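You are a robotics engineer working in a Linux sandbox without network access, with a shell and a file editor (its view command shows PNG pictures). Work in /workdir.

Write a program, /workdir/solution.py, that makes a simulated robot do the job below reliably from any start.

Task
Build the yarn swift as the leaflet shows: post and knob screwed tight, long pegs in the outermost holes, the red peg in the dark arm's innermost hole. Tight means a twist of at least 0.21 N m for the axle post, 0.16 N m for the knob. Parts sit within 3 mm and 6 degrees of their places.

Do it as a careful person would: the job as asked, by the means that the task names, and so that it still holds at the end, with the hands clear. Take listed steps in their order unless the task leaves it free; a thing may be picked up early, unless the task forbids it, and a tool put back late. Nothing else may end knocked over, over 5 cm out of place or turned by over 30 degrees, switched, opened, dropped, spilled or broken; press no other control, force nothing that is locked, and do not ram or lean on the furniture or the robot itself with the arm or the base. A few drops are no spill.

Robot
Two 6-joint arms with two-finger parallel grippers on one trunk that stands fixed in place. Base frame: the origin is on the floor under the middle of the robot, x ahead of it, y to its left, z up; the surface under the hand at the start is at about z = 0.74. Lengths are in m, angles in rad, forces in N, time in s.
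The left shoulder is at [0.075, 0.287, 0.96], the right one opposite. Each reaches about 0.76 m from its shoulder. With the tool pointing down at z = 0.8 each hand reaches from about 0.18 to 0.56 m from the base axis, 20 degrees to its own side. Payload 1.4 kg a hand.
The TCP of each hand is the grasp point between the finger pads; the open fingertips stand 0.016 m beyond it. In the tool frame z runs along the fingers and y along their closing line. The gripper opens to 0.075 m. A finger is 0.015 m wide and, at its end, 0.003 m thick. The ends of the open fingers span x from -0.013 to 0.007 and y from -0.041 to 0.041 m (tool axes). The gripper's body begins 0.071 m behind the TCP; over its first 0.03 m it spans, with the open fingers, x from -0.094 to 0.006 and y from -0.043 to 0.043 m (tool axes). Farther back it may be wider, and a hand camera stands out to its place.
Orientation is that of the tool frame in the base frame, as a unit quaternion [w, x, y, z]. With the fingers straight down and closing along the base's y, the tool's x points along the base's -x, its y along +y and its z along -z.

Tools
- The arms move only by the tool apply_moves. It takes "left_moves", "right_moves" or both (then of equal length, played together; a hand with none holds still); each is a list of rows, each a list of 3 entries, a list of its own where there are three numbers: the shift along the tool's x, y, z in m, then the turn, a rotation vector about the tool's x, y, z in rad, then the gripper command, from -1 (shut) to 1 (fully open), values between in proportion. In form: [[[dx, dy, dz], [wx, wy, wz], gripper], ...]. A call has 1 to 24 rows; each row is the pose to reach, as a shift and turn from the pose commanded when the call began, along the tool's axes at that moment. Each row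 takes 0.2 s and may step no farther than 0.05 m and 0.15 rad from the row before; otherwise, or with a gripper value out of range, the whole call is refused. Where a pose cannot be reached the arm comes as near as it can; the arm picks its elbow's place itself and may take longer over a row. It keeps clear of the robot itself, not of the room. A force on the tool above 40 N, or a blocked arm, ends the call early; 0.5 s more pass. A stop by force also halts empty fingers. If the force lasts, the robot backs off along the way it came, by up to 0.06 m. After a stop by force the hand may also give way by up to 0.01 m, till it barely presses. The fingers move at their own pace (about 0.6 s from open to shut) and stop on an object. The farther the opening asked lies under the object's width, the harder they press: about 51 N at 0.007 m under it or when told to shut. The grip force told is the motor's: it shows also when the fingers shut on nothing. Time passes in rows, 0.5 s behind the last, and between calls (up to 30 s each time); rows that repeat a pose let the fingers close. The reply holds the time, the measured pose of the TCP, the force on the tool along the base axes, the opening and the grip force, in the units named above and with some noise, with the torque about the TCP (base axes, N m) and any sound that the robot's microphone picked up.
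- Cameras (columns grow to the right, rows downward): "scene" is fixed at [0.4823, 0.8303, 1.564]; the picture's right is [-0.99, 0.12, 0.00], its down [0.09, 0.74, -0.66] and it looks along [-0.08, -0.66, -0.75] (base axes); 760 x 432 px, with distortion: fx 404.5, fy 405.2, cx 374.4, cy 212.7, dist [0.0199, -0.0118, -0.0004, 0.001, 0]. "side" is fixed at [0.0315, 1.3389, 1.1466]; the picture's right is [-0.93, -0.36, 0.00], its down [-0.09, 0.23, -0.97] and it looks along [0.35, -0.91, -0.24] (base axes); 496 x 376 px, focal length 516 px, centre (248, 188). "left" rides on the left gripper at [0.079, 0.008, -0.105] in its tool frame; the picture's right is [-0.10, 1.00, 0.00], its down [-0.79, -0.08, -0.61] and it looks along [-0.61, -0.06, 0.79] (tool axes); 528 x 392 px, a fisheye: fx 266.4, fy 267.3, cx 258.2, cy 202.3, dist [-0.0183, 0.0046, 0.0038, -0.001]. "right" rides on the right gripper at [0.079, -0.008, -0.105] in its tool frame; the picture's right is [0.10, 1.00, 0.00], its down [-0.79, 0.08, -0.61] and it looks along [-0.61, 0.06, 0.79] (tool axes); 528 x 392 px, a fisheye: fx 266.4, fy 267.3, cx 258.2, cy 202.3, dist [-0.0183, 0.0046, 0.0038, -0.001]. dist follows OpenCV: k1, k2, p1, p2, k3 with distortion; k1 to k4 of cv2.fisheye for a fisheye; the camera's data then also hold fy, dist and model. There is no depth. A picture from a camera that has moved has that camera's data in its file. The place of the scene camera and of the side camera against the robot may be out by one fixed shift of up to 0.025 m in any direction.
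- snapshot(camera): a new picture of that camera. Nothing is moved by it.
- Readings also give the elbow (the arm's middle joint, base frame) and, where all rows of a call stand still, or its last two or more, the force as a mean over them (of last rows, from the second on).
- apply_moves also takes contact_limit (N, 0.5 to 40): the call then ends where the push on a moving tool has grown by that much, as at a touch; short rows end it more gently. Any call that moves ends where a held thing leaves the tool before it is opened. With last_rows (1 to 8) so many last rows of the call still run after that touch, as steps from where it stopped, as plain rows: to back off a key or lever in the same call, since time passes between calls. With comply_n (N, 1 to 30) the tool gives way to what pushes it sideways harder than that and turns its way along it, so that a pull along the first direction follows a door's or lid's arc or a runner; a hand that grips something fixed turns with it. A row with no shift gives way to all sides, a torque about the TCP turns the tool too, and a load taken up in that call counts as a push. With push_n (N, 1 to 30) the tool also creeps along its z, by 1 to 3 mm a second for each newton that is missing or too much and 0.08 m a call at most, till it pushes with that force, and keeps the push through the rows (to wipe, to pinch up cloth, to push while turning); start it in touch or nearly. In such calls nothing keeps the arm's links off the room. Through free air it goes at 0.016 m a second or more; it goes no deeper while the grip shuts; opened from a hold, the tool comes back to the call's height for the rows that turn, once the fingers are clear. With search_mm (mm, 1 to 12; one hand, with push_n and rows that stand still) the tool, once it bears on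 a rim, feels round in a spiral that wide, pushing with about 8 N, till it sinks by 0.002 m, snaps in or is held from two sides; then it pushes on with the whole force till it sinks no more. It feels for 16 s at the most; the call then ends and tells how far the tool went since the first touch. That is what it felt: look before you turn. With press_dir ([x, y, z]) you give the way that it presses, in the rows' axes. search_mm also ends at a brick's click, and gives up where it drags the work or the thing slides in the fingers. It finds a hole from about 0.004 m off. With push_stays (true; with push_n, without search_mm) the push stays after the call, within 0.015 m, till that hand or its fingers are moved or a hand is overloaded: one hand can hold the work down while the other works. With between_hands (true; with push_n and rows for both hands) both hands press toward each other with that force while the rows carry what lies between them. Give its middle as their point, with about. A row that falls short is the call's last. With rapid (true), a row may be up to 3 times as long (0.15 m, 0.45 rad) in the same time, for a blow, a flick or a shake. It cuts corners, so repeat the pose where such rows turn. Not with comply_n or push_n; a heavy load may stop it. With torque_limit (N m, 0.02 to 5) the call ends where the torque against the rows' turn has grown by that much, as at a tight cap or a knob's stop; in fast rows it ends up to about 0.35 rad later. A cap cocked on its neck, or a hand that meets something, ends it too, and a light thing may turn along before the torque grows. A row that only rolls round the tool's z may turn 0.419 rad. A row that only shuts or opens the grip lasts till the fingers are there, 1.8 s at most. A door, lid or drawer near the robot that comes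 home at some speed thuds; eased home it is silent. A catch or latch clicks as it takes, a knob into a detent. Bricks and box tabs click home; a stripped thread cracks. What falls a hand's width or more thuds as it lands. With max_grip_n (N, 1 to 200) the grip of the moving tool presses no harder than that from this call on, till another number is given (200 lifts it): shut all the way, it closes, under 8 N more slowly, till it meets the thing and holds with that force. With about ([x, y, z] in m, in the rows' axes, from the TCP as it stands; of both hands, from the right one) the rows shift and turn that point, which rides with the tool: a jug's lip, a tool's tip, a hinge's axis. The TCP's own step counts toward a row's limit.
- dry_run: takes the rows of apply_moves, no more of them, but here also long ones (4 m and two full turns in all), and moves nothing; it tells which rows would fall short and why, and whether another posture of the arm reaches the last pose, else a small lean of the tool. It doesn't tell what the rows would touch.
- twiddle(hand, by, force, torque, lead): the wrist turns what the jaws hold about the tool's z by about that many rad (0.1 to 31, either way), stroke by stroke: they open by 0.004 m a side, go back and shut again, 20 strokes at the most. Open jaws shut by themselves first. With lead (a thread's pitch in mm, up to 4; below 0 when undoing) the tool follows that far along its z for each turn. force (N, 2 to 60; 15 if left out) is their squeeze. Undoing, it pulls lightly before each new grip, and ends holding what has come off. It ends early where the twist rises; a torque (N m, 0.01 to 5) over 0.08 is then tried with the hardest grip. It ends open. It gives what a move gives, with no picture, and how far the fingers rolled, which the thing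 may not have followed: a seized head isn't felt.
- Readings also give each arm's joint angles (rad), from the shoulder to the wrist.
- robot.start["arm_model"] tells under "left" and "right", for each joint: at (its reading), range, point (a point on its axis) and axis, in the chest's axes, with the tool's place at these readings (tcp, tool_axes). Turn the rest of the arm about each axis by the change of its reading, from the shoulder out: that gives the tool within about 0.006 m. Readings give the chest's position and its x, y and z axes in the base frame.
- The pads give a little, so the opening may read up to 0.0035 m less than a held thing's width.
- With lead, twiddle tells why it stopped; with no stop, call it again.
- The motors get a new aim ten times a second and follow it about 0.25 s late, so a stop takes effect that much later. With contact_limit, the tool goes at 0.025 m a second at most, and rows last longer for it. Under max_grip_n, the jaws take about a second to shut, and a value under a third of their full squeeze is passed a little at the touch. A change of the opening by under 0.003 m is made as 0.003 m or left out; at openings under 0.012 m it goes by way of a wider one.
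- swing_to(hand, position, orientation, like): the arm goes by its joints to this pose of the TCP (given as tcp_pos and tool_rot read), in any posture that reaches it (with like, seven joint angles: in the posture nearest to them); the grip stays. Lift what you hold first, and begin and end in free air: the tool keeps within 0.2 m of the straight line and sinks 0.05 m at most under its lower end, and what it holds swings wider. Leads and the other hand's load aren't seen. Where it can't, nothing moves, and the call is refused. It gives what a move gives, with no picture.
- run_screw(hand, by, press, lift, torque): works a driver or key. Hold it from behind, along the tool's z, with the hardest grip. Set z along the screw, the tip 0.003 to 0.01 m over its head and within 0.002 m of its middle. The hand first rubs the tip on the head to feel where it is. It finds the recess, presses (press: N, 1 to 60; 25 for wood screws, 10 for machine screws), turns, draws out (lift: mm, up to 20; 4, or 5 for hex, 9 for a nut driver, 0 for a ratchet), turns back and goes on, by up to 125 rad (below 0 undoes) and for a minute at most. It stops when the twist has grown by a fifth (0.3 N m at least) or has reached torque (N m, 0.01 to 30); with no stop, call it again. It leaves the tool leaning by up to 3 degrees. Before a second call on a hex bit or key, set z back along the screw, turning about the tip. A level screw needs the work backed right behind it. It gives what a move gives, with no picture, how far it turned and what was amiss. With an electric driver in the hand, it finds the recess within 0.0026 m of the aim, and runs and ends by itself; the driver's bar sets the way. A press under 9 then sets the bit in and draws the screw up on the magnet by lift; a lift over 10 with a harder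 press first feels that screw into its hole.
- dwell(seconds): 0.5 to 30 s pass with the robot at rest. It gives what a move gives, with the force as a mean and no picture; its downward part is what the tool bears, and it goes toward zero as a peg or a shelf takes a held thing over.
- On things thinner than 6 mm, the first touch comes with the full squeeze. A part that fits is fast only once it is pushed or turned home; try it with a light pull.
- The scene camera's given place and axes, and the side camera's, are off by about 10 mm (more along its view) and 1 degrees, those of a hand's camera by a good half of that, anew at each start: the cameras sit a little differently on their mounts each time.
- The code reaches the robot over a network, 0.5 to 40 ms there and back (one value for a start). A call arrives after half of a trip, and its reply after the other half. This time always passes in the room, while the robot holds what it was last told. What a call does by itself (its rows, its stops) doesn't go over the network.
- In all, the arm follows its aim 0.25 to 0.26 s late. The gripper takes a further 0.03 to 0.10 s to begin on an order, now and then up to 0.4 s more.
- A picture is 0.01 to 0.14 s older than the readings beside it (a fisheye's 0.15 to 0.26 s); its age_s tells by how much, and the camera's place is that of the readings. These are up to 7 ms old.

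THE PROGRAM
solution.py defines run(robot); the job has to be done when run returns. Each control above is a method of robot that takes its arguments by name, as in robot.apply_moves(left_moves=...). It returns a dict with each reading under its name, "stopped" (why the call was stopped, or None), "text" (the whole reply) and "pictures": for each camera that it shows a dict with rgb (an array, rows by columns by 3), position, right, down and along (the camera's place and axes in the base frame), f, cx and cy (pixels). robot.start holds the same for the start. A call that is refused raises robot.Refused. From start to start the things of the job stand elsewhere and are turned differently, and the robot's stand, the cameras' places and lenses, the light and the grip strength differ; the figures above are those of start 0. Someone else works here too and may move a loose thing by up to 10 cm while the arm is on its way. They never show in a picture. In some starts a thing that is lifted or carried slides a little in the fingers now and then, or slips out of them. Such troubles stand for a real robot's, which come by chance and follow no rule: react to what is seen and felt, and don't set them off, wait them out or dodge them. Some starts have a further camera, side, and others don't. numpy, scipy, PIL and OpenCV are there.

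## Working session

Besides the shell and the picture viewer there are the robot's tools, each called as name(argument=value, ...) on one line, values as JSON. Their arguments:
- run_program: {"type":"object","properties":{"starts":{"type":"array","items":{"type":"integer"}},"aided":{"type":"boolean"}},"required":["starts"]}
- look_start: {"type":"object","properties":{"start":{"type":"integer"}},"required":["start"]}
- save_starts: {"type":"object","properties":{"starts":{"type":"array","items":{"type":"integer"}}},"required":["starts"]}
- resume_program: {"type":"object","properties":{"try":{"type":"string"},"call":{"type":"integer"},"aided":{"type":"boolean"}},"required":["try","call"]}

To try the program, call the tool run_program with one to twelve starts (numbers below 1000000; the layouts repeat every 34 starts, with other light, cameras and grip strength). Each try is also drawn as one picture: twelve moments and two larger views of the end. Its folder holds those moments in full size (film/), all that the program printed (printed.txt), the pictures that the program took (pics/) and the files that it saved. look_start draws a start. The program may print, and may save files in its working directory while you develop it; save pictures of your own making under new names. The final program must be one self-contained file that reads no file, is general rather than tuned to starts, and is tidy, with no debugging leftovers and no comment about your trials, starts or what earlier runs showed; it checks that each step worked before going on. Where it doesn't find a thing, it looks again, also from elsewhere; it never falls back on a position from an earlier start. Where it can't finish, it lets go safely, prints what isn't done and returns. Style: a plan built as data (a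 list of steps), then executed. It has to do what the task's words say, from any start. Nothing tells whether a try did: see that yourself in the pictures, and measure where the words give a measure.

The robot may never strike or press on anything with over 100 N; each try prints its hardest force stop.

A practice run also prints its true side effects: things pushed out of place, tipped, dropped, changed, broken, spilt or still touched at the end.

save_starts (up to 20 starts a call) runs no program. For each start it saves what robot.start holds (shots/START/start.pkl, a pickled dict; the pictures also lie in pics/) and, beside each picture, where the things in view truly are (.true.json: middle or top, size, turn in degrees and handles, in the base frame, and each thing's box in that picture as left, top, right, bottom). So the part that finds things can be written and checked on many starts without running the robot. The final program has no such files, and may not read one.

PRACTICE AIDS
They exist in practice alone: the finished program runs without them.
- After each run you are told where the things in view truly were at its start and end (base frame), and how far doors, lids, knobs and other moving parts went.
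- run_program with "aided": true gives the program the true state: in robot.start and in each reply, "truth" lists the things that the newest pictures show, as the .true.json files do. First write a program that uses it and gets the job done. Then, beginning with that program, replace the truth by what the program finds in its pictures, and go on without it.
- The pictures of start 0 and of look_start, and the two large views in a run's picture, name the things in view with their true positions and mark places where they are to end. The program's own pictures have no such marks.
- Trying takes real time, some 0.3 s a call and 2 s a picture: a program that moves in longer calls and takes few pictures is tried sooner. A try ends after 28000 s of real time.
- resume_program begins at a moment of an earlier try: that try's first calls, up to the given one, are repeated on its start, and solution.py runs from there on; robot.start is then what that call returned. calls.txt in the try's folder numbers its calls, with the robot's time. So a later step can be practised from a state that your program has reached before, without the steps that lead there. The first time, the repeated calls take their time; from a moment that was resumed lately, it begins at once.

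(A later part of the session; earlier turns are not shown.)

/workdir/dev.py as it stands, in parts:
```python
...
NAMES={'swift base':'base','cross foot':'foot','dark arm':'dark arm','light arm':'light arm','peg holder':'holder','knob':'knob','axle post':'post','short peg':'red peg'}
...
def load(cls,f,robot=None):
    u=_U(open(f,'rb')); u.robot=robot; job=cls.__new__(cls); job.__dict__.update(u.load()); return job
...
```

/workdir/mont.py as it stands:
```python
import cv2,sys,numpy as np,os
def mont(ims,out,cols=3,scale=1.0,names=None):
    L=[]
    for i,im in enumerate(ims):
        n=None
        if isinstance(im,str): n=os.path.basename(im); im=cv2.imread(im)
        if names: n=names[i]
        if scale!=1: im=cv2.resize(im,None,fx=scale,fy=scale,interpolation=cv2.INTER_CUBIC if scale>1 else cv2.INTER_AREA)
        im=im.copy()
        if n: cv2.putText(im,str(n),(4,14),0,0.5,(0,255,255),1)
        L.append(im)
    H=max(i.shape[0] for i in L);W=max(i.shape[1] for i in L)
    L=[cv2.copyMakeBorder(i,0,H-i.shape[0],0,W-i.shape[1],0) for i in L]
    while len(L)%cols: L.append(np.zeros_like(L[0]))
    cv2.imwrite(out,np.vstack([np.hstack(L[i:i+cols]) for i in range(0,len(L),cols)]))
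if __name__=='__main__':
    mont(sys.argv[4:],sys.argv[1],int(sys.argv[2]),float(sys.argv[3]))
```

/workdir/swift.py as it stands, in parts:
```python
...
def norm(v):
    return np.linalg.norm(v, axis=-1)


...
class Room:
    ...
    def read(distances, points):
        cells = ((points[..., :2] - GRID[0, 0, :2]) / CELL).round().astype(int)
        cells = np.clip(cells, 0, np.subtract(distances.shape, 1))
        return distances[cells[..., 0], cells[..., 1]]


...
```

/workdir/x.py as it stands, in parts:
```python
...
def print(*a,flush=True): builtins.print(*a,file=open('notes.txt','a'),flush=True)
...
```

run_program(starts=[73,77,80,81,83,88,23,25,26,29,30,32], aided=true)

```text
start 73: the program ran to its end; ended at 1641 s after 764 calls; force stops 0; side effects: none; picture: runs/033_start73/film.png
truly, at the start (base frame, m): swift base middle [0.404, 0.08, 0.758], turned -159.0 degrees; cross foot middle [0.34, -0.112, 0.752], turned 179.0 degrees; glide washer middle [0.596, 0.015, 0.744], turned 134.0 degrees; glide washer middle [0.213, -0.238, 0.744], turned 37.0 degrees; dark arm middle [0.426, 0.343, 0.75], turned -10.0 degrees; light arm middle [0.435, 0.55, 0.75], turned -25.0 degrees; long peg middle [0.362, -0.223, 0.803], turned -87.0 degrees; long peg middle [0.417, -0.22, 0.803], turned -87.0 degrees; long peg middle [0.472, -0.217, 0.803], turned -87.0 degrees; long peg middle [0.527, -0.214, 0.803], turned -87.0 degrees; short peg middle [0.307, -0.226, 0.779], turned -87.0 degrees; axle post middle [0.467, -0.286, 0.755], turned 0.0 degrees; knob middle [0.628, -0.123, 0.75], turned -172.0 degrees; peg holder middle [0.417, -0.22, 0.751], turned -87.0 degrees
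truly, at the end (base frame, m): swift base middle [0.39, 0.155, 0.758], turned -163.0 degrees; cross foot middle [0.391, 0.156, 0.752], turned 107.0 degrees; glide washer middle [0.391, 0.156, 0.813], turned -177.0 degrees; glide washer middle [0.391, 0.156, 0.841], turned -7.0 degrees; dark arm middle [0.391, 0.156, 0.827], turned 19.0 degrees; light arm middle [0.391, 0.156, 0.827], turned -72.0 degrees; long peg middle [0.45, -0.025, 0.879], turned 169.0 degrees; long peg middle [0.57, 0.219, 0.879], turned -55.0 degrees; long peg middle [0.332, 0.337, 0.879], turned 79.0 degrees; long peg middle [0.212, 0.093, 0.879], turned -173.0 degrees; short peg middle [0.462, 0.18, 0.854], turned -11.0 degrees; axle post middle [0.39, 0.155, 0.811], turned -100.0 degrees; knob middle [0.39, 0.155, 0.856], turned 140.0 degrees; peg holder middle [0.412, -0.219, 0.751], turned -88.0 degrees
END calls 764 real 2236s cpu 121s ['251 the left arm was stopped on its way'] 1 False

start 77: the program ran to its end; ended at 1706 s after 825 calls; force stops 0; side effects: none; picture: runs/033_start77/film.png
truly, at the start (base frame, m): swift base middle [0.484, 0.266, 0.758], turned -120.0 degrees; cross foot middle [0.278, 0.047, 0.752], turned 0.0 degrees; glide washer middle [0.211, 0.278, 0.744], turned -64.0 degrees; glide washer middle [0.352, 0.178, 0.744], turned 90.0 degrees; dark arm middle [0.356, 0.477, 0.75], turned 7.0 degrees; light arm middle [0.386, 0.597, 0.75], turned 3.0 degrees; long peg middle [0.227, -0.087, 0.803], turned -110.0 degrees; long peg middle [0.279, -0.106, 0.803], turned -110.0 degrees; long peg middle [0.331, -0.124, 0.803], turned -110.0 degrees; long peg middle [0.383, -0.143, 0.803], turned -110.0 degrees; short peg middle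 [0.175, -0.069, 0.779], turned -110.0 degrees; axle post middle [0.514, 0.043, 0.755], turned -10.0 degrees; knob middle [0.5, -0.082, 0.75], turned 37.0 degrees; peg holder middle [0.279, -0.106, 0.751], turned -110.0 degrees; leaflet middle [0.714, 0.3, 0.873], turned -90.0 degrees
truly, at the end (base frame, m): swift base middle [0.388, 0.175, 0.758], turned -176.0 degrees; cross foot middle [0.388, 0.175, 0.752], turned -86.0 degrees; glide washer middle [0.388, 0.175, 0.813], turned 107.0 degrees; glide washer middle [0.388, 0.175, 0.841], turned -46.0 degrees; dark arm middle [0.388, 0.174, 0.827], turned -176.0 degrees; light arm middle [0.388, 0.174, 0.827], turned 92.0 degrees; long peg middle [0.396, -0.015, 0.878], turned -58.0 degrees; long peg middle [0.38, 0.364, 0.879], turned 108.0 degrees; long peg middle [0.199, 0.162, 0.879], turned 79.0 degrees; long peg middle [0.578, 0.187, 0.879], turned 154.0 degrees; short peg middle [0.314, 0.169, 0.854], turned 79.0 degrees; axle post middle [0.388, 0.175, 0.811], turned 103.0 degrees; knob middle [0.388, 0.175, 0.856], turned 114.0 degrees; peg holder middle [0.3, -0.103, 0.751], turned -110.0 degrees
END calls 825 real 2413s cpu 125s [] 0 False

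start 80: the program ran to its end; ended at 740 s after 313 calls; force stops 0; side effects: none; picture: runs/033_start80/film.png
truly, at the start (base frame, m): swift base middle [0.406, 0.161, 0.758], turned -95.0 degrees; cross foot middle [0.256, 0.232, 0.752], turned 75.0 degrees; glide washer middle [0.612, 0.01, 0.744], turned 148.0 degrees; glide washer middle [0.581, 0.142, 0.744], turned -151.0 degrees; dark arm middle [0.404, 0.462, 0.75], turned 0.0 degrees; light arm middle [0.57, 0.584, 0.75], turned 13.0 degrees; long peg middle [0.34, -0.165, 0.803], turned -97.0 degrees; long peg middle [0.395, -0.171, 0.803], turned -97.0 degrees; long peg middle [0.449, -0.178, 0.803], turned -97.0 degrees; long peg middle [0.504, -0.184, 0.803], turned -97.0 degrees; short peg middle [0.285, -0.159, 0.779], turned -97.0 degrees; axle post middle [0.413, -0.084, 0.755], turned -13.0 degrees; knob middle [0.286, 0.041, 0.75], turned 149.0 degrees; peg holder middle [0.395, -0.171, 0.751], turned -97.0 degrees
truly, at the end (base frame, m): swift base middle [0.427, 0.15, 0.758], turned 60.0 degrees; cross foot middle [0.377, 0.2, 0.769], turned 16.0 degrees; glide washer middle [0.612, 0.01, 0.744], turned 148.0 degrees; glide washer middle [0.581, 0.142, 0.744], turned -151.0 degrees; dark arm middle [0.404, 0.462, 0.75], turned 0.0 degrees; light arm middle [0.57, 0.584, 0.75], turned 13.0 degrees; long peg middle [0.34, -0.165, 0.803], turned -97.0 degrees; long peg middle [0.395, -0.171, 0.803], turned -97.0 degrees; long peg middle [0.449, -0.178, 0.803], turned -97.0 degrees; long peg middle [0.504, -0.184, 0.803], turned -97.0 degrees; short peg middle [0.285, -0.159, 0.779], turned -97.0 degrees; axle post middle [0.413, -0.084, 0.755], turned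 -13.0 degrees; knob middle [0.286, 0.041, 0.75], turned 149.0 degrees; peg holder middle [0.395, -0.171, 0.751], turned -97.0 degrees
END calls 313 real 847s cpu 182s ['75 the left arm was stopped on its way', "109 the foot isn't to be seen", "143 the foot isn't to be seen", "177 the foot isn't to be seen", "211 the foot isn't to be seen"] 9 True

start 81: the program ran to its end; ended at 571 s after 240 calls; force stops 0; side effects: none; picture: runs/033_start81/film.png
truly, at the start (base frame, m): swift base middle [0.561, 0.154, 0.758], turned 125.0 degrees; cross foot middle [0.432, -0.082, 0.752], turned -2.0 degrees; glide washer middle [0.509, -0.333, 0.744], turned 158.0 degrees; glide washer middle [0.33, 0.003, 0.744], turned -8.0 degrees; dark arm middle [0.511, 0.386, 0.75], turned 3.0 degrees; light arm middle [0.61, 0.52, 0.75], turned -20.0 degrees; long peg middle [0.485, -0.209, 0.803], turned -90.0 degrees; long peg middle [0.54, -0.209, 0.803], turned -90.0 degrees; long peg middle [0.595, -0.209, 0.803], turned -90.0 degrees; long peg middle [0.65, -0.209, 0.803], turned -90.0 degrees; short peg middle [0.43, -0.209, 0.779], turned -90.0 degrees; axle post middle [0.365, 0.094, 0.755], turned -93.0 degrees; knob middle [0.686, -0.117, 0.75], turned -35.0 degrees; peg holder middle [0.54, -0.209, 0.751], turned -90.0 degrees
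truly, at the end (base frame, m): swift base middle [0.421, 0.184, 0.758], turned 179.0 degrees; cross foot middle [0.422, 0.184, 0.752], turned -91.0 degrees; glide washer middle [0.509, -0.333, 0.744], turned 158.0 degrees; glide washer middle [0.33, 0.003, 0.744], turned -8.0 degrees; dark arm middle [0.511, 0.386, 0.75], turned 3.0 degrees; light arm middle [0.61, 0.52, 0.75], turned -20.0 degrees; long peg middle [0.485, -0.209, 0.803], turned -90.0 degrees; long peg middle [0.54, -0.209, 0.803], turned -90.0 degrees; long peg middle [0.595, -0.209, 0.803], turned -90.0 degrees; long peg middle [0.65, -0.209, 0.803], turned -90.0 degrees; short peg middle [0.43, -0.209, 0.779], turned -90.0 degrees; axle post middle [0.166, -0.006, 0.061], turned 174.0 degrees; knob middle [0.288, -0.042, 0.75], turned 100.0 degrees; peg holder middle [0.54, -0.209, 0.751], turned -90.0 degrees
END calls 240 real 778s cpu 155s ['83 the right arm was stopped on its way', "117 the post isn't to be seen", '133 the post has moved', "167 the post isn't to be seen", '174 the post has moved'] 9 True

start 83: the program ran to its end; ended at 1764 s after 833 calls; force stops 0; side effects: none; picture: runs/033_start83/film.png
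truly, at the start (base frame, m): swift base middle [0.437, 0.156, 0.758], turned -173.0 degrees; cross foot middle [0.509, -0.092, 0.752], turned 173.0 degrees; glide washer middle [0.712, -0.196, 0.744], turned 114.0 degrees; glide washer middle [0.261, -0.136, 0.744], turned -117.0 degrees; dark arm middle [0.483, 0.284, 0.75], turned 6.0 degrees; light arm middle [0.543, 0.403, 0.75], turned 2.0 degrees; long peg middle [0.49, -0.291, 0.803], turned -97.0 degrees; long peg middle [0.544, -0.298, 0.803], turned -97.0 degrees; long peg middle [0.599, -0.305, 0.803], turned -97.0 degrees; long peg middle [0.653, -0.312, 0.803], turned -97.0 degrees; short peg middle [0.435, -0.284, 0.779], turned -97.0 degrees; axle post middle [0.327, -0.406, 0.755], turned -87.0 degrees; knob middle [0.5, -0.006, 0.75], turned 4.0 degrees; peg holder middle [0.544, -0.298, 0.751], turned -97.0 degrees
truly, at the end (base frame, m): swift base middle [0.401, 0.166, 0.758], turned 143.0 degrees; cross foot middle [0.401, 0.166, 0.752], turned -126.0 degrees; glide washer middle [0.401, 0.165, 0.841], turned -126.0 degrees; glide washer middle [0.4, 0.165, 0.813], turned -92.0 degrees; dark arm middle [0.401, 0.165, 0.827], turned -38.0 degrees; light arm middle [0.401, 0.165, 0.827], turned -127.0 degrees; long peg middle [0.287, 0.012, 0.879], turned 112.0 degrees; long peg middle [0.252, 0.282, 0.879], turned -143.0 degrees; long peg middle [0.515, 0.318, 0.879], turned 143.0 degrees; long peg middle [0.551, 0.048, 0.879], turned -22.0 degrees; short peg middle [0.459, 0.118, 0.854], turned 157.0 degrees; axle post middle [0.401, 0.166, 0.811], turned 38.0 degrees; knob middle [0.401, 0.166, 0.856], turned -107.0 degrees; peg holder middle [0.539, -0.297, 0.751], turned -97.0 degrees
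END calls 833 real 2568s cpu 149s ['97 the post has moved', '101 no free way for the right arm', "336 the light arm doesn't go in"] 3 False

start 88: the program ran to its end; ended at 1589 s after 768 calls; force stops 0; side effects: none; picture: runs/033_start88/film.png
truly, at the start (base frame, m): swift base middle [0.47, 0.412, 0.758], turned 8.0 degrees; cross foot middle [0.409, 0.128, 0.752], turned 178.0 degrees; glide washer middle [0.436, 0.198, 0.744], turned 148.0 degrees; glide washer middle [0.396, 0.314, 0.744], turned -35.0 degrees; dark arm middle [0.472, 0.562, 0.75], turned 4.0 degrees; light arm middle [0.467, 0.644, 0.75], turned -1.0 degrees; long peg middle [0.413, -0.116, 0.803], turned -73.0 degrees; long peg middle [0.466, -0.1, 0.803], turned -73.0 degrees; long peg middle [0.518, -0.083, 0.803], turned -73.0 degrees; long peg middle [0.571, -0.067, 0.803], turned -73.0 degrees; short peg middle [0.361, -0.132, 0.779], turned -73.0 degrees; axle post middle [0.333, 0.048, 0.755], turned 170.0 degrees; knob middle [0.531, 0.294, 0.75], turned -147.0 degrees; peg holder middle [0.466, -0.1, 0.751], turned -73.0 degrees
truly, at the end (base frame, m): swift base middle [0.385, 0.166, 0.758], turned -59.0 degrees; cross foot middle [0.385, 0.166, 0.752], turned -148.0 degrees; glide washer middle [0.385, 0.166, 0.841], turned 147.0 degrees; glide washer middle [0.385, 0.166, 0.813], turned -93.0 degrees; dark arm middle [0.386, 0.166, 0.827], turned -58.0 degrees; light arm middle [0.386, 0.166, 0.827], turned 33.0 degrees; long peg middle [0.487, 0.005, 0.879], turned -55.0 degrees; long peg middle [0.285, 0.327, 0.879], turned 180.0 degrees; long peg middle [0.544, 0.271, 0.879], turned 36.0 degrees; long peg middle [0.227, 0.06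, 0.879], turned 169.0 degrees; short peg middle [0.425, 0.102, 0.853], turned -43.0 degrees; axle post middle [0.385, 0.166, 0.811], turned 90.0 degrees; knob middle [0.385, 0.166, 0.856], turned 44.0 degrees; peg holder middle [0.46, -0.099, 0.751], turned -74.0 degrees
END calls 768 real 2157s cpu 120s ['99 the foot has moved', '105 the foot has moved', '571 the left arm was stopped on its way'] 3 False

start 23: the program ran to its end; ended at 1541 s after 714 calls; force stops 0; side effects: none; picture: runs/033_start23/film.png
truly, at the start (base frame, m): swift base middle [0.436, 0.178, 0.758], turned -173.0 degrees; cross foot middle [0.472, -0.019, 0.752], turned 24.0 degrees; glide washer middle [0.479, -0.43, 0.744], turned 18.0 degrees; glide washer middle [0.585, -0.311, 0.744], turned -10.0 degrees; dark arm middle [0.601, 0.35, 0.75], turned 0.0 degrees; light arm middle [0.576, 0.49, 0.75], turned -4.0 degrees; long peg middle [0.371, -0.22, 0.803], turned -81.0 degrees; long peg middle [0.426, -0.212, 0.803], turned -81.0 degrees; long peg middle [0.48, -0.204, 0.803], turned -81.0 degrees; long peg middle [0.534, -0.196, 0.803], turned -81.0 degrees; short peg middle [0.317, -0.229, 0.779], turned -81.0 degrees; axle post middle [0.423, -0.323, 0.755], turned -13.0 degrees; knob middle [0.456, 0.105, 0.75], turned 95.0 degrees; peg holder middle [0.426, -0.212, 0.751], turned -81.0 degrees
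truly, at the end (base frame, m): swift base middle [0.395, 0.174, 0.758], turned -148.0 degrees; cross foot middle [0.396, 0.174, 0.752], turned -58.0 degrees; glide washer middle [0.396, 0.174, 0.841], turned -131.0 degrees; glide washer middle [0.396, 0.174, 0.813], turned -90.0 degrees; dark arm middle [0.396, 0.174, 0.827], turned 33.0 degrees; light arm middle [0.396, 0.174, 0.827], turned -58.0 degrees; long peg middle [0.496, 0.013, 0.879], turned -163.0 degrees; long peg middle [0.554, 0.279, 0.879], turned -57.0 degrees; long peg middle [0.295, 0.335, 0.879], turned 92.0 degrees; long peg middle [0.237, 0.068, 0.879], turned -176.0 degrees; short peg middle [0.458, 0.215, 0.854], turned -162.0 degrees; axle post middle [0.395, 0.174, 0.811], turned 101.0 degrees; knob middle [0.395, 0.174, 0.856], turned 171.0 degrees; peg holder middle [0.419, -0.211, 0.751], turned -83.0 degrees
END calls 714 real 2227s cpu 113s [] 0 False

start 25: the program ran to its end; ended at 1449 s after 670 calls; force stops 0; side effects: none; picture: runs/033_start25/film.png
truly, at the start (base frame, m): swift base middle [0.507, 0.284, 0.758], turned 119.0 degrees; cross foot middle [0.322, 0.133, 0.752], turned -75.0 degrees; glide washer middle [0.597, -0.012, 0.744], turned -136.0 degrees; glide washer middle [0.287, -0.17, 0.744], turned -71.0 degrees; dark arm middle [0.49, 0.475, 0.75], turned 3.0 degrees; light arm middle [0.484, 0.585, 0.75], turned -169.0 degrees; long peg middle [0.445, -0.151, 0.803], turned -68.0 degrees; long peg middle [0.496, -0.13, 0.803], turned -68.0 degrees; long peg middle [0.547, -0.109, 0.803], turned -68.0 degrees; long peg middle [0.598, -0.088, 0.803], turned -68.0 degrees; short peg middle [0.394, -0.172, 0.779], turned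 -68.0 degrees; axle post middle [0.514, 0.055, 0.755], turned -171.0 degrees; knob middle [0.41, -0.26, 0.75], turned 166.0 degrees; peg holder middle [0.496, -0.13, 0.751], turned -68.0 degrees
truly, at the end (base frame, m): swift base middle [0.383, 0.151, 0.758], turned 108.0 degrees; cross foot middle [0.383, 0.151, 0.752], turned 19.0 degrees; glide washer middle [0.383, 0.151, 0.841], turned -160.0 degrees; glide washer middle [0.383, 0.15, 0.813], turned -86.0 degrees; dark arm middle [0.383, 0.15, 0.827], turned -74.0 degrees; light arm middle [0.383, 0.15, 0.827], turned -163.0 degrees; long peg middle [0.435, -0.033, 0.879], turned -104.0 degrees; long peg middle [0.201, 0.094, 0.879], turned -148.0 degrees; long peg middle [0.331, 0.333, 0.879], turned 76.0 degrees; long peg middle [0.565, 0.207, 0.879], turned -28.0 degrees; short peg middle [0.403, 0.078, 0.854], turned -32.0 degrees; axle post middle [0.383, 0.151, 0.811], turned 126.0 degrees; knob middle [0.383, 0.151, 0.856], turned 65.0 degrees; peg holder middle [0.493, -0.131, 0.751], turned -68.0 degrees
END calls 670 real 1993s cpu 108s [] 0 False

start 26: the program ran to its end; ended at 1526 s after 710 calls; force stops 0; side effects: none; picture: runs/033_start26/film.png
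truly, at the start (base frame, m): swift base middle [0.429, 0.229, 0.758], turned -86.0 degrees; cross foot middle [0.35, 0.197, 0.752], turned -90.0 degrees; glide washer middle [0.521, 0.159, 0.744], turned -80.0 degrees; glide washer middle [0.48, 0.016, 0.744], turned 137.0 degrees; dark arm middle [0.468, 0.692, 0.75], turned -7.0 degrees; light arm middle [0.47, 0.586, 0.75], turned 1.0 degrees; long peg middle [0.358, -0.223, 0.803], turned -63.0 degrees; long peg middle [0.407, -0.199, 0.803], turned -63.0 degrees; long peg middle [0.456, -0.174, 0.803], turned -63.0 degrees; long peg middle [0.505, -0.149, 0.803], turned -63.0 degrees; short peg middle [0.308, -0.248, 0.779], turned -63.0 degrees; axle post middle [0.246, 0.239, 0.755], turned 40.0 degrees; knob middle [0.279, -0.058, 0.75], turned -112.0 degrees; peg holder middle [0.407, -0.199, 0.751], turned -63.0 degrees
truly, at the end (base frame, m): swift base middle [0.409, 0.19, 0.758], turned 92.0 degrees; cross foot middle [0.409, 0.19, 0.752], turned 2.0 degrees; glide washer middle [0.409, 0.189, 0.841], turned 145.0 degrees; glide washer middle [0.409, 0.189, 0.813], turned 70.0 degrees; dark arm middle [0.41, 0.189, 0.827], turned -87.0 degrees; light arm middle [0.41, 0.189, 0.827], turned 5.0 degrees; long peg middle [0.421, -0.001, 0.879], turned -11.0 degrees; long peg middle [0.599, 0.205, 0.879], turned 80.0 degrees; long peg middle [0.399, 0.379, 0.879], turned 169.0 degrees; long peg middle [0.22, 0.174, 0.879], turned -129.0 degrees; short peg middle [0.414, 0.114, 0.853], turned -55.0 degrees; axle post middle [0.409, 0.19, 0.811], turned 72.0 degrees; knob middle [0.409, 0.19, 0.856], turned -64.0 degrees; peg holder middle [0.405, -0.198, 0.751], turned -64.0 degrees
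END calls 710 real 2221s cpu 119s [] 0 False

start 29: the program ran to its end; ended at 1409 s after 670 calls; force stops 0; side effects: none; picture: runs/033_start29/film.png
truly, at the start (base frame, m): swift base middle [0.446, 0.253, 0.758], turned -83.0 degrees; cross foot middle [0.391, 0.039, 0.752], turned 9.0 degrees; glide washer middle [0.232, -0.233, 0.744], turned 68.0 degrees; glide washer middle [0.28, 0.181, 0.744], turned -24.0 degrees; dark arm middle [0.516, 0.525, 0.75], turned 179.0 degrees; light arm middle [0.578, 0.668, 0.75], turned 175.0 degrees; long peg middle [0.267, -0.139, 0.803], turned -90.0 degrees; long peg middle [0.322, -0.139, 0.803], turned -90.0 degrees; long peg middle [0.377, -0.139, 0.803], turned -90.0 degrees; long peg middle [0.432, -0.139, 0.803], turned -90.0 degrees; short peg middle [0.212, -0.139, 0.779], turned -90.0 degrees; axle post middle [0.358, -0.061, 0.755], turned -9.0 degrees; knob middle [0.558, 0.147, 0.75], turned 122.0 degrees; peg holder middle [0.322, -0.139, 0.751], turned -90.0 degrees; leaflet middle [0.756, 0.123, 0.873], turned -87.0 degrees
truly, at the end (base frame, m): swift base middle [0.387, 0.172, 0.758], turned 31.0 degrees; cross foot middle [0.387, 0.172, 0.752], turned -59.0 degrees; glide washer middle [0.387, 0.172, 0.841], turned 50.0 degrees; glide washer middle [0.388, 0.172, 0.813], turned 69.0 degrees; dark arm middle [0.388, 0.172, 0.827], turned -147.0 degrees; light arm middle [0.388, 0.172, 0.827], turned 122.0 degrees; long peg middle [0.547, 0.276, 0.879], turned 49.0 degrees; long peg middle [0.488, 0.01, 0.878], turned -28.0 degrees; long peg middle [0.289, 0.334, 0.879], turned 60.0 degrees; long peg middle [0.228, 0.068, 0.878], turned -147.0 degrees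; short peg middle [0.325, 0.132, 0.854], turned 33.0 degrees; axle post middle [0.387, 0.172, 0.811], turned 100.0 degrees; knob middle [0.387, 0.172, 0.856], turned 118.0 degrees; peg holder middle [0.318, -0.135, 0.751], turned -91.0 degrees
END calls 670 real 2023s cpu 109s ['195 the washer 1 has moved'] 1 False

start 30: the program ran to its end; ended at 1852 s after 847 calls; force stops 0; side effects: none; picture: runs/033_start30/film.png
truly, at the start (base frame, m): swift base middle [0.548, 0.115, 0.758], turned 67.0 degrees; cross foot middle [0.416, -0.142, 0.752], turned -4.0 degrees; glide washer middle [0.636, -0.23, 0.744], turned -1.0 degrees; glide washer middle [0.302, -0.389, 0.744], turned -85.0 degrees; dark arm middle [0.44, 0.311, 0.75], turned 4.0 degrees; light arm middle [0.536, 0.465, 0.75], turned 160.0 degrees; long peg middle [0.351, -0.245, 0.803], turned -82.0 degrees; long peg middle [0.405, -0.237, 0.803], turned -82.0 degrees; long peg middle [0.459, -0.23, 0.803], turned -82.0 degrees; long peg middle [0.514, -0.222, 0.803], turned -82.0 degrees; short peg middle [0.296, -0.253, 0.779], turned -82.0 degrees; axle post middle [0.393, -0.393, 0.755], turned 52.0 degrees; knob middle [0.602, -0.07, 0.75], turned 88.0 degrees; peg holder middle [0.405, -0.237, 0.751], turned -82.0 degrees
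truly, at the end (base frame, m): swift base middle [0.391, 0.134, 0.758], turned -134.0 degrees; cross foot middle [0.392, 0.134, 0.752], turned -44.0 degrees; glide washer middle [0.392, 0.134, 0.841], turned 56.0 degrees; glide washer middle [0.392, 0.134, 0.813], turned 13.0 degrees; dark arm middle [0.392, 0.133, 0.827], turned -134.0 degrees; light arm middle [0.392, 0.134, 0.827], turned -44.0 degrees; long peg middle [0.522, 0.271, 0.879], turned -134.0 degrees; long peg middle [0.254, 0.264, 0.879], turned 18.0 degrees; long peg middle [0.261, -0.005, 0.879], turned 137.0 degrees; long peg middle [0.53, 0.002, 0.878], turned 107.0 degrees; short peg middle [0.34, 0.079, 0.854], turned -104.0 degrees; axle post middle [0.391, 0.134, 0.811], turned -90.0 degrees; knob middle [0.391, 0.134, 0.856], turned -16.0 degrees; peg holder middle [0.405, -0.233, 0.751], turned -81.0 degrees
END calls 847 real 2730s cpu 132s ['751 the long peg 4 has shifted in the finger'] 1 False

start 32: the program ran to its end; ended at 1590 s after 726 calls; force stops 0; side effects: none; picture: runs/033_start32/film.png
truly, at the start (base frame, m): swift base middle [0.43, 0.111, 0.758], turned 95.0 degrees; cross foot middle [0.6, 0.02, 0.752], turned -114.0 degrees; glide washer middle [0.648, -0.176, 0.744], turned -15.0 degrees; glide washer middle [0.356, 0.097, 0.744], turned 89.0 degrees; dark arm middle [0.476, 0.367, 0.75], turned 5.0 degrees; light arm middle [0.509, 0.508, 0.75], turned -10.0 degrees; long peg middle [0.32, -0.295, 0.803], turned -78.0 degrees; long peg middle [0.374, -0.283, 0.803], turned -78.0 degrees; long peg middle [0.428, -0.271, 0.803], turned -78.0 degrees; long peg middle [0.481, -0.259, 0.803], turned -78.0 degrees; short peg middle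 [0.267, -0.307, 0.779], turned -78.0 degrees; axle post middle [0.276, -0.015, 0.755], turned 28.0 degrees; knob middle [0.563, -0.297, 0.75], turned 177.0 degrees; peg holder middle [0.374, -0.283, 0.751], turned -78.0 degrees
truly, at the end (base frame, m): swift base middle [0.403, 0.17, 0.758], turned -178.0 degrees; cross foot middle [0.403, 0.17, 0.752], turned -88.0 degrees; glide washer middle [0.403, 0.171, 0.841], turned -13.0 degrees; glide washer middle [0.404, 0.17, 0.813], turned -110.0 degrees; dark arm middle [0.404, 0.17, 0.827], turned -176.0 degrees; light arm middle [0.404, 0.17, 0.827], turned 93.0 degrees; long peg middle [0.394, 0.36, 0.879], turned -58.0 degrees; long peg middle [0.593, 0.184, 0.879], turned -146.0 degrees; long peg middle [0.414, -0.02, 0.878], turned -26.0 degrees; long peg middle [0.214, 0.155, 0.879], turned 4.0 degrees; short peg middle [0.328, 0.164, 0.854], turned -67.0 degrees; axle post middle [0.403, 0.17, 0.811], turned -126.0 degrees; knob middle [0.403, 0.17, 0.856], turned 116.0 degrees; peg holder middle [0.372, -0.283, 0.751], turned -78.0 degrees
END calls 726 real 2327s cpu 123s [] 0 False
```

```bash
cd /workdir; for r in 80 81; do echo == $r; head -60 runs/033_start$r/notes.txt | cut -c1-260 | head -42; done; grep -h -B3 -A2 STOP runs/033_start73/notes.txt runs/033_start88/notes.txt | cut -c1-300
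```

```text
== 80
[30] agreement [np.float64(0.77), np.float64(0.23)] 1
[30] agreement [np.float64(0.89), np.float64(0.86)] 0
MARK s1 call 30
MARK s2 call 30
MARK s3 call 30
[30] hop base left [-0.004 -0.     0.019] 3.142 [0.415 0.155 0.74 ]
[34] ASTRAY base [[  0.7  136.55]] [0.  0.7] [0.393 0.166 0.74 ]
[34]    -> [0.393 0.166 0.74 ]
[39]   held base [0. 0. 0. 0. 0. 0.] [ 1.  67.5]
[42]   held base [-0.  -0.   0.4 -0.1  0.3  0.2] [ 1.   69.45]
[47] ASTRAY base [[  0.5  145.99]] [0.   0.73] [0.414 0.155 0.74 ]
[47]    -> [0.414 0.156 0.74 ]
MARK s4 call 47
[47] hop foot right [-0.003  0.     0.02 ] 2.443 [0.315 0.2   0.74 ]
[57]   held foot [0. 0. 0. 0. 0. 0.] [ 0.96 66.63]
[59]   held foot [ 0.   0.  -0.   0.  -0.1 -0. ] [ 0.99 66.68]
[64] hop foot left [0.056 0.    0.019] 3.142 [0.414 0.156 0.74 ]
[74]   held foot [0. 0. 0. 0. 0. 0.] [ 1.   60.24]
[75] STOP stopped in row 14 (left hand): the held thing left the tool; the commanded pose is now the measured one ["left joints allow a turn about the tool's z of: [2.269, -1.745]", 'stopped in row 14 (left hand): the held thing left the tool; the commanded po
[75] TROUBLE cross the foot over the base : the left arm was stopped on its way
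[109] TROUBLE cross the foot over the base : the foot isn't to be seen
[143] TROUBLE cross the foot over the base : the foot isn't to be seen
[177] TROUBLE cross the foot over the base : the foot isn't to be seen
[211] TROUBLE cross the foot over the base : the foot isn't to be seen
[244] TROUBLE cross the foot over the base : the foot isn't to be seen
[277] TROUBLE cross the foot over the base : the foot isn't to be seen
[310] TROUBLE cross the foot over the base : the foot isn't to be seen
GAVE UP cross the foot over the base
== 81
[30] agreement [np.float64(0.86), np.float64(0.41)] 1
[30] agreement [np.float64(0.93), np.float64(0.9)] 0
MARK s1 call 30
MARK s2 call 30
MARK s3 call 30
[30] hop base left [-0.004  0.     0.02 ] 2.618 [0.415 0.185 0.74 ]
[39]   held base [0. 0. 0. 0. 0. 0.] [ 1.   88.71]
[41]   held base [ 0.2 -0.4  0.3 -0.4  1.   0.2] [ 0.5  89.59]
MARK s4 call 46
[46] hop foot left [-0.063 -0.     0.02 ] 2.88 [0.412 0.185 0.74 ]
[55]   held foot [0. 0. 0. 0. 0. 0.] [ 1.   86.01]
[58]   held foot [ 0.  -0.   0.1 -0.1 -0.1  0. ] [ 0.95 86.  ]
[61]   held foot [ 0.   0.  -0.  -0.1  0.   0. ] [ 0.99 85.96]
[63] lower [ 1.3 -0.1 17.5 -0.2  0.  -0.1] [0. 0. 0.]
[64] lower [ 1.5 -0.1 11.9 -0.2  0.1 -0.2] [0. 0. 0.]
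[66]   held foot [-0.1 -0.  -0.  -0.1  0.   0.1] [ 1.   85.91]
[68] lower [ 0.8  0.   5.8 -0.2  0.1 -0. ] [0. 0. 0.]
[69] lower [ 0.7 -0.   0.5 -0.2 -0.1 -0.1] [0. 0. 0.]
[72] seat foot [ 0.  -0.   0.1  0.1  0.1  0.1] True [  0.98 152.39]
MARK s5 call 72
[72] hop post right [0.004 0.    0.031] 2.356 [ 0.28 -0.04  0.74]
[82]   held post [0. 0. 0. 0. 0. 0.] [ 0.83 16.4 ]
[83] STOP stopped in row 6 (right hand): the held thing left the tool; the commanded pose is now the measured one ["right joints allow a turn about the tool's z of: [2.269, -1.745]", 'stopped in row 6 (right hand): the held thing left the tool; the commanded p
[83] TROUBLE screw the axle post tight : the right arm was stopped on its way
[117] TROUBLE screw the axle post tight : the post isn't to be seen
[129] hop post right [-0.002  0.     0.033] 2.88 [ 0.28 -0.04  0.74]
[133] ASTRAY post [[ 0.02 46.  ]] [0.86 1.  ] [ 0.531 -0.317  0.74 ]
[133]    -> [ 0.539 -0.062  0.755]
[133] TROUBLE screw the axle post tight : the post has moved
[137] ASTRAY post [[ 0.11 30.89]] [0.37 1.  ] [ 0.539 -0.062  0.755]
[137]    -> None
[167] TROUBLE screw the axle post tight : the post isn't to be seen
[171] hop post right [0.    0.    0.033] 3.142 [ 0.28 -0.04  0.74]
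[174] ASTRAY post [[ 0.02 43.74]] [0.86 1.  ] [ 0.497 -0.273  0.74 ]
[174]    -> [ 0.706 -0.219  0.74 ]
[174] TROUBLE screw the axle post tight : the post has moved
[178] ASTRAY post [[ 0.39 28.89]] [0. 1.] [ 0.706 -0.219  0.74 ]
[178]    -> [ 0.706 -0.219  0.74 ]
[178] aside knob
[180] ASTRAY post [[ 0.08 36.81]] [0.86 1.  ] [ 0.706 -0.219  0.74 ]
[180]    -> [ 0.732 -0.278  0.74 ]
[187]   held knob [0. 0. 0. 0. 0. 0.] [ 0.9 10. ]
[236]   held washer 1 [ 0.2 -0.2 -0.3  0.1  0.2 -0.1] [ 1.   29.58]
[241] hop washer 1 left [-0.    -0.     0.018] 3.142 [0.393 0.158 0.809]
[250]   held washer 1 [0. 0. 0. 0. 0. 0.] [ 1. 28.]
[251] STOP stopped in row 6 (left hand): the held thing left the tool; the commanded pose is now the measured one ["left joints allow a turn about the tool's z of: [1.222, -2.967]", 'stopped in row 6 (left hand): the held thing left the tool; the commanded pose is now the measured one']
[251] TROUBLE put the first washer on : the left arm was stopped on its way
[255] hop washer 1 left [-0.     0.     0.018] 3.142 [0.393 0.157 0.809]
--
[560] holes [np.float64(-0.5), np.float64(-0.4), np.float64(-0.4), np.float64(-0.3)]
[560] hop long peg 2 left [-0.002 -0.     0.086] 2.356 [0.557 0.25  0.82 ]
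[570]   held long peg 2 [0. 0. 0. 0. 0. 0.] [ 0.95 57.  ]
[571] STOP stopped in row 12 (left hand): the held thing left the tool; the commanded pose is now the measured one ["left joints allow a turn about the tool's z of: [2.269, -1.745]", 'heard: thud', 'stopped in row 12 (left hand): the held thing left the tool; the commanded pose is now the measured o
[571] TROUBLE press long peg 2 into an outermost hole : the left arm was stopped on its way
[577] holes [np.float64(-6.3), np.float64(-6.2), np.float64(-6.1), np.float64(-6.0)]
```

View /workdir/runs/033_start80/film.png

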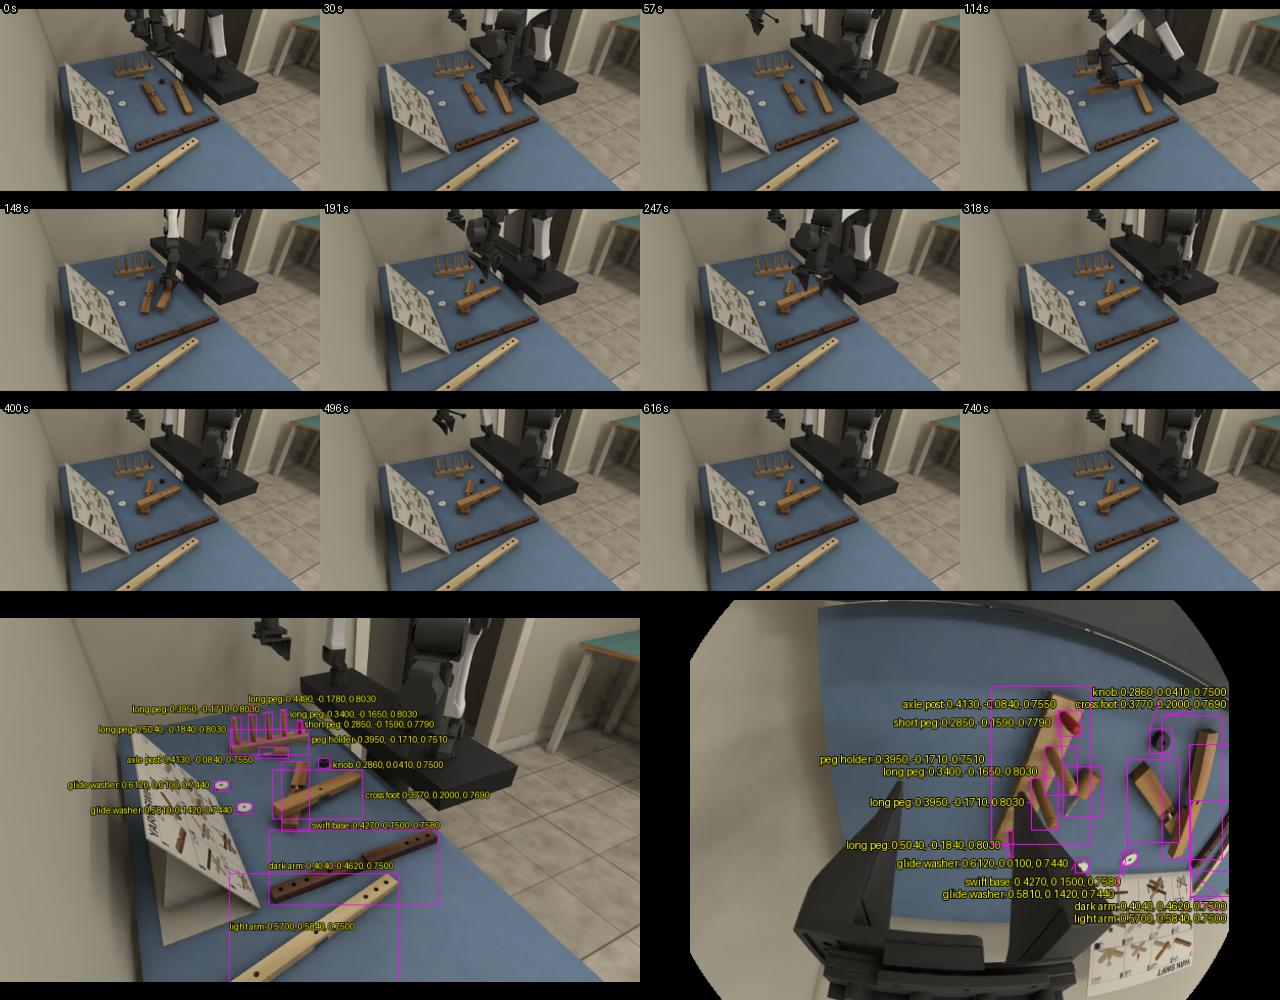

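```bash
cd /workdir; cat > t22.py <<'E'
from dev import *
import re
for d in sorted(glob.glob('runs/02[4-9]_*')+glob.glob('runs/03*_*')):
    try: L=pickle.load(open(d+'/log.pkl','rb')); N=open(d+'/notes.txt').read()
    except Exception: continue
    for n,(name,k,e) in enumerate(L):
        if 'left the tool' in (e.get('stopped') or ''):
            h='left' if 'left hand' in e['stopped'] else 'right'; rows=k.get(h+'_moves'); 
            hop=[m for m in re.findall(r'\[(\d+)\] hop (.*?) (left|right)',N) if int(m[0])<=n]
            what=hop[-1][1] if hop else '?'
            tn=[a for a,b in NAMES.items() if b==what] or ['glide washer' if 'washer' in what else 'long peg']
            p=np.array(e[h+'_tcp_pos']); after=[t for _,_,f in L[n+1:n+12] for t in f.get('truth') or [] if t['name'] in tn]
            t=min(after,key=lambda t:norm(np.array(t['centre'])[:2]-p[:2])) if after else None
            print(d[5:],n,what,h,e['stopped'][8:18],'of',len(rows or []),'tcp',p.round(3),'thud' if 'thud' in e['text'] else '', '->',t and np.round(t['centre'],3), 'calls since hop',n-int(hop[-1][0]) if hop else '')
E
python3 t22.py; grep -c "slipped out" runs/0[23]*/notes.txt | grep -v ":0"
```

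```text
027_start24 160 post left in row 11  of 12 tcp [ 0.284 -0.048  0.829]  -> [ 0.285 -0.032  0.787] calls since hop 9
027_start27 245 dark arm left in row 6 ( of 21 tcp [0.448 0.431 0.84 ]  -> [0.443 0.476 0.75 ] calls since hop 10
032_start10 38 base left in row 8 ( of 8 tcp [0.342 0.182 0.796]  -> [0.345 0.188 0.758] calls since hop 8
032_start15 41 dark arm left in row 2 ( of 2 tcp [0.277 0.519 0.798]  -> [0.281 0.522 0.75 ] calls since hop 11
033_start73 251 washer 1 left in row 6 ( of 24 tcp [ 0.29  -0.059  0.823]  -> [ 0.279 -0.071  0.744] calls since hop 10
033_start80 75 foot left in row 14  of 24 tcp [0.444 0.164 0.843]  -> [0.377 0.2   0.769] calls since hop 11
033_start81 83 post right in row 6 ( of 24 tcp [0.335 0.103 0.825]  -> [ 0.166 -0.006  0.061] calls since hop 11
033_start88 571 long peg 2 left in row 12  of 24 tcp [0.541 0.07  0.961] thud -> [0.522 0.109 0.748] calls since hop 11
```

View /workdir/runs/033_start81/film.png

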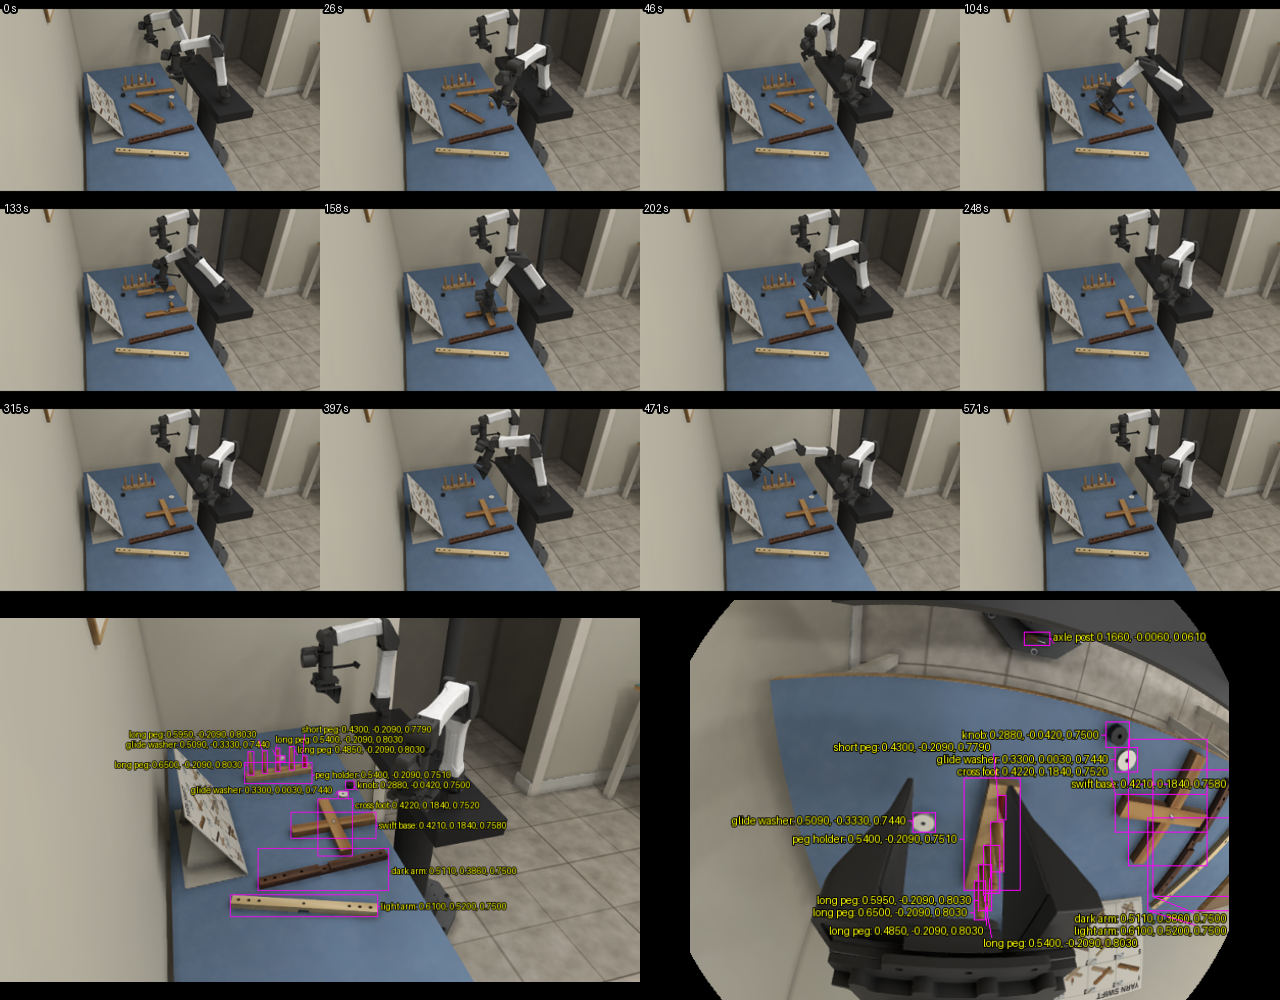

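```bash
cd /workdir; cat dev.py; sed -n 32,150p src/a_geom.py | grep -A2 "^def " | grep -v "^--" | cut -c1-140
```

```text
import sys; sys.path.insert(0,'/workdir')
import swift as S
from swift import *
import json,glob,pickle,time
from mont import mont
np.set_printoptions(precision=3,suppress=True,linewidth=220)
def things(s):
    th={}
    for f in glob.glob(f'/workdir/shots/{s%34}/pics/*.true.json'):
        for t in json.load(open(f))['things']: th[(t['name'],tuple(t['centre']))]=t
    return list(th.values())
NAMES={'swift base':'base','cross foot':'foot','dark arm':'dark arm','light arm':'light arm','peg holder':'holder','knob':'knob','axle post':'post','short peg':'red peg'}
def truthposes(th):
    out={}; k={'glide washer':0,'long peg':0}
    for t in sorted(th,key=lambda t:t['centre'][0]):
        n=t['name']; c=t['centre']; y=np.radians(t['yaw'])
        if n in k: k[n]+=1; name=n.replace('glide ','')+f' {k[n]}'
        elif n in NAMES: name=NAMES[n]
        else: continue
        if n=='axle post' and t['tilt']>45: T=frame(c,rot(Z*y)@LYING)@frame((0,0,-.047))
        else: T=frame((c[0],c[1],t['foot_top_z'][0]),rot(Z*(y+(PI/2 if n=='peg holder' else 0))))
        out[name]=T
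    return out
def shots(run):
    L=pickle.load(open(run+'/log.pkl','rb')); out=[]; last=None
    for l in L:
        if 'left_tcp_pos' in l[2]: last=l[2]
        if l[0]=='snapshot': out.append((l[1]['camera'],last,l[2]['pic']))
    return out
def q6(r,h): return np.delete(r[h+'_joint angles'],2)
def draw(w,v,k=2,targets=None,mask=True):
    im=np.clip(v.image*(0.6+0.4*v.clear[...,None] if mask else 1),0,255).astype(np.uint8)
    im=cv2.resize(im[...,::-1],None,fx=k,fy=k,interpolation=cv2.INTER_CUBIC)
    for t,(m,_) in w.matches(v,targets or w.known(),2.0).items():
        for p,ok in zip(m.pixels,(m.strength>0)&(np.abs(m.shifts)<1.2)): cv2.circle(im,tuple(np.round(((p+.5)*k-.5)*16).astype(int).tolist()),10,(0,255,0) if ok else (0,0,255),-1,cv2.LINE_AA,4)
    return im
class Log:
    """robot proxy that records calls"""
    def __init__(s,robot):
        s.r=robot; s.Refused=robot.Refused; s.start=robot.start; s.log=[('start',{},{k:v for k,v in robot.start.items() if k!='pictures'})]; s.n=0
        s.log[0][2]['pictures']={k:s.pack(v) for k,v in robot.start.get('pictures',{}).items() if k in SIDES}
    def pack(s,p): return dict(p,rgb=cv2.imencode('.png',p['rgb'])[1])
    def __getattr__(s,name):
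        f=getattr(s.r,name)
        def g(**k):
            s.n+=1
            try: r=f(**k)
            except s.Refused as e: s.log.append((name,k,{'refused':str(e)})); raise
            e=dict(r); e['pictures']={c:s.pack(p) for c,p in (r.get('pictures') or {}).items()}; s.log.append((name,k,e)); return r
        return g
    def save(s): pickle.dump(s.log,open('log.pkl','wb'))
def unpack(e):
    e=dict(e); e['pictures']={c:dict(p,rgb=cv2.imdecode(p['rgb'],1)) for c,p in e.get('pictures',{}).items()}; return e
class Replay:
    class Refused(Exception): pass
    def __init__(s,run): s.log=pickle.load(open(run+'/log.pkl','rb')); s.start=unpack(s.log[0][2]); s.n=0
    def __getattr__(s,name):
        def g(**k):
            s.n+=1; n,kk,e=s.log[s.n]; assert n==name,(s.n,n,name)
            if 'refused' in e: raise s.Refused(e['refused'])
            return unpack(e)
        return g
def mmdeg(t): return np.round(t*([1000]*3+[57.3]*3),1)

class _P(pickle.Pickler):
    def persistent_id(s,o):
        if isinstance(o,Shape): return next(k for k,v in SHAPES.items() if v is o)
        if isinstance(o,(Log,Replay)): return 'robot'
class _U(pickle.Unpickler):
    def persistent_load(s,k): return s.robot if k=='robot' else SHAPES[k]
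def save(job,f): _P(open(f,'wb')).dump(job.__dict__)
def load(cls,f,robot=None):
    u=_U(open(f,'rb')); u.robot=robot; job=cls.__new__(cls); job.__dict__.update(u.load()); return job
Body.in_doubt=False; Body.grasp=None
def unit(v):
    v = np.asarray(v, float)
    return v / (np.linalg.norm(v, axis=-1, keepdims=True) + 1e-12)
def norm(v):
    return np.linalg.norm(v, axis=-1)

def wrap(angle, period=2 * PI):
    return (angle + period / 2) % period - period / 2

def rot(vector):
    return cv2.Rodrigues(np.asarray(vector, float))[0]

def rotvec(matrix):
    return Rotation.from_matrix(matrix[..., :3, :3]).as_rotvec()

def spins(axis, angles):
    """Rotation matrices about axis 0, 1 or 2, for any number of angles."""
    a, b = (axis + 1) % 3, (axis + 2) % 3
def frame(position=(0, 0, 0), axes=np.eye(3)):
    pose = np.zeros(np.broadcast_shapes(np.shape(position)[:-1], axes.shape[:-2]) + (4, 4))
    pose[..., :3, :3], pose[..., :3, 3], pose[..., 3, 3] = axes, position, 1
def inv(pose):
    back = pose[..., :3, :3].swapaxes(-1, -2)
    return frame(-(back @ pose[..., :3, 3:])[..., 0], back)
def apply(pose, points):
    points = np.asarray(points, float)
    if points.ndim == 1:
def heading(pose):
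    return math.atan2(pose[1, 0], pose[0, 0])

def lean(pose):
    """Angle between a frame's z axis and the vertical."""
    return math.acos(np.clip(pose[2, 2], -1, 1))
def nudge(pose, twist):
    """Shift a frame and turn it about its own origin, both along the outer axes."""
    return frame(pose[:3, 3] + twist[:3], rot(twist[3:]) @ pose[:3, :3])
def offset(pose, other):
    """The twist that nudges pose onto other."""
    return np.r_[other[:3, 3] - pose[:3, 3], rotvec(other[:3, :3] @ pose[:3, :3].T)]
def shifted(pose, shift):
    return frame(pose[..., :3, 3] + shift, pose[..., :3, :3])

def turned(pose, point, vector):
    """Turn a frame about a point."""
    turn = rot(vector)
def carry(source, target):
    """Matrix that restates a twist about one point as a twist about another."""
    x, y, z = np.asarray(target) - source
def both(pose):
    """Matrix that takes a twist from a frame's own axes to the outer ones."""
    return np.kron(np.eye(2), pose[:3, :3])
def tool_axes(yaw, tilt=0.0, roll=0.0):
    """Fingers down, swung forward by tilt toward the heading yaw, then rolled."""
    return spins(2, yaw) @ spins(1, -np.asarray(tilt)) @ DOWN @ spins(2, roll)
def strung(start, end, spacing):
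    count = max(2, 1 + math.ceil(norm(np.subtract(end, start)) / spacing))
    return np.linspace(start, end, count)
def outward(step, count):
    """Multiples of a step on both sides of zero, the smallest first."""
    return step * np.array(sorted(range(-count, count + 1), key=abs))
def distance_to(points, solid):
    """Signed distance to an upright box with rounded corners: centre, half sizes, radius."""
    beyond = np.abs(points - solid[:3]) - solid[3:6]
```

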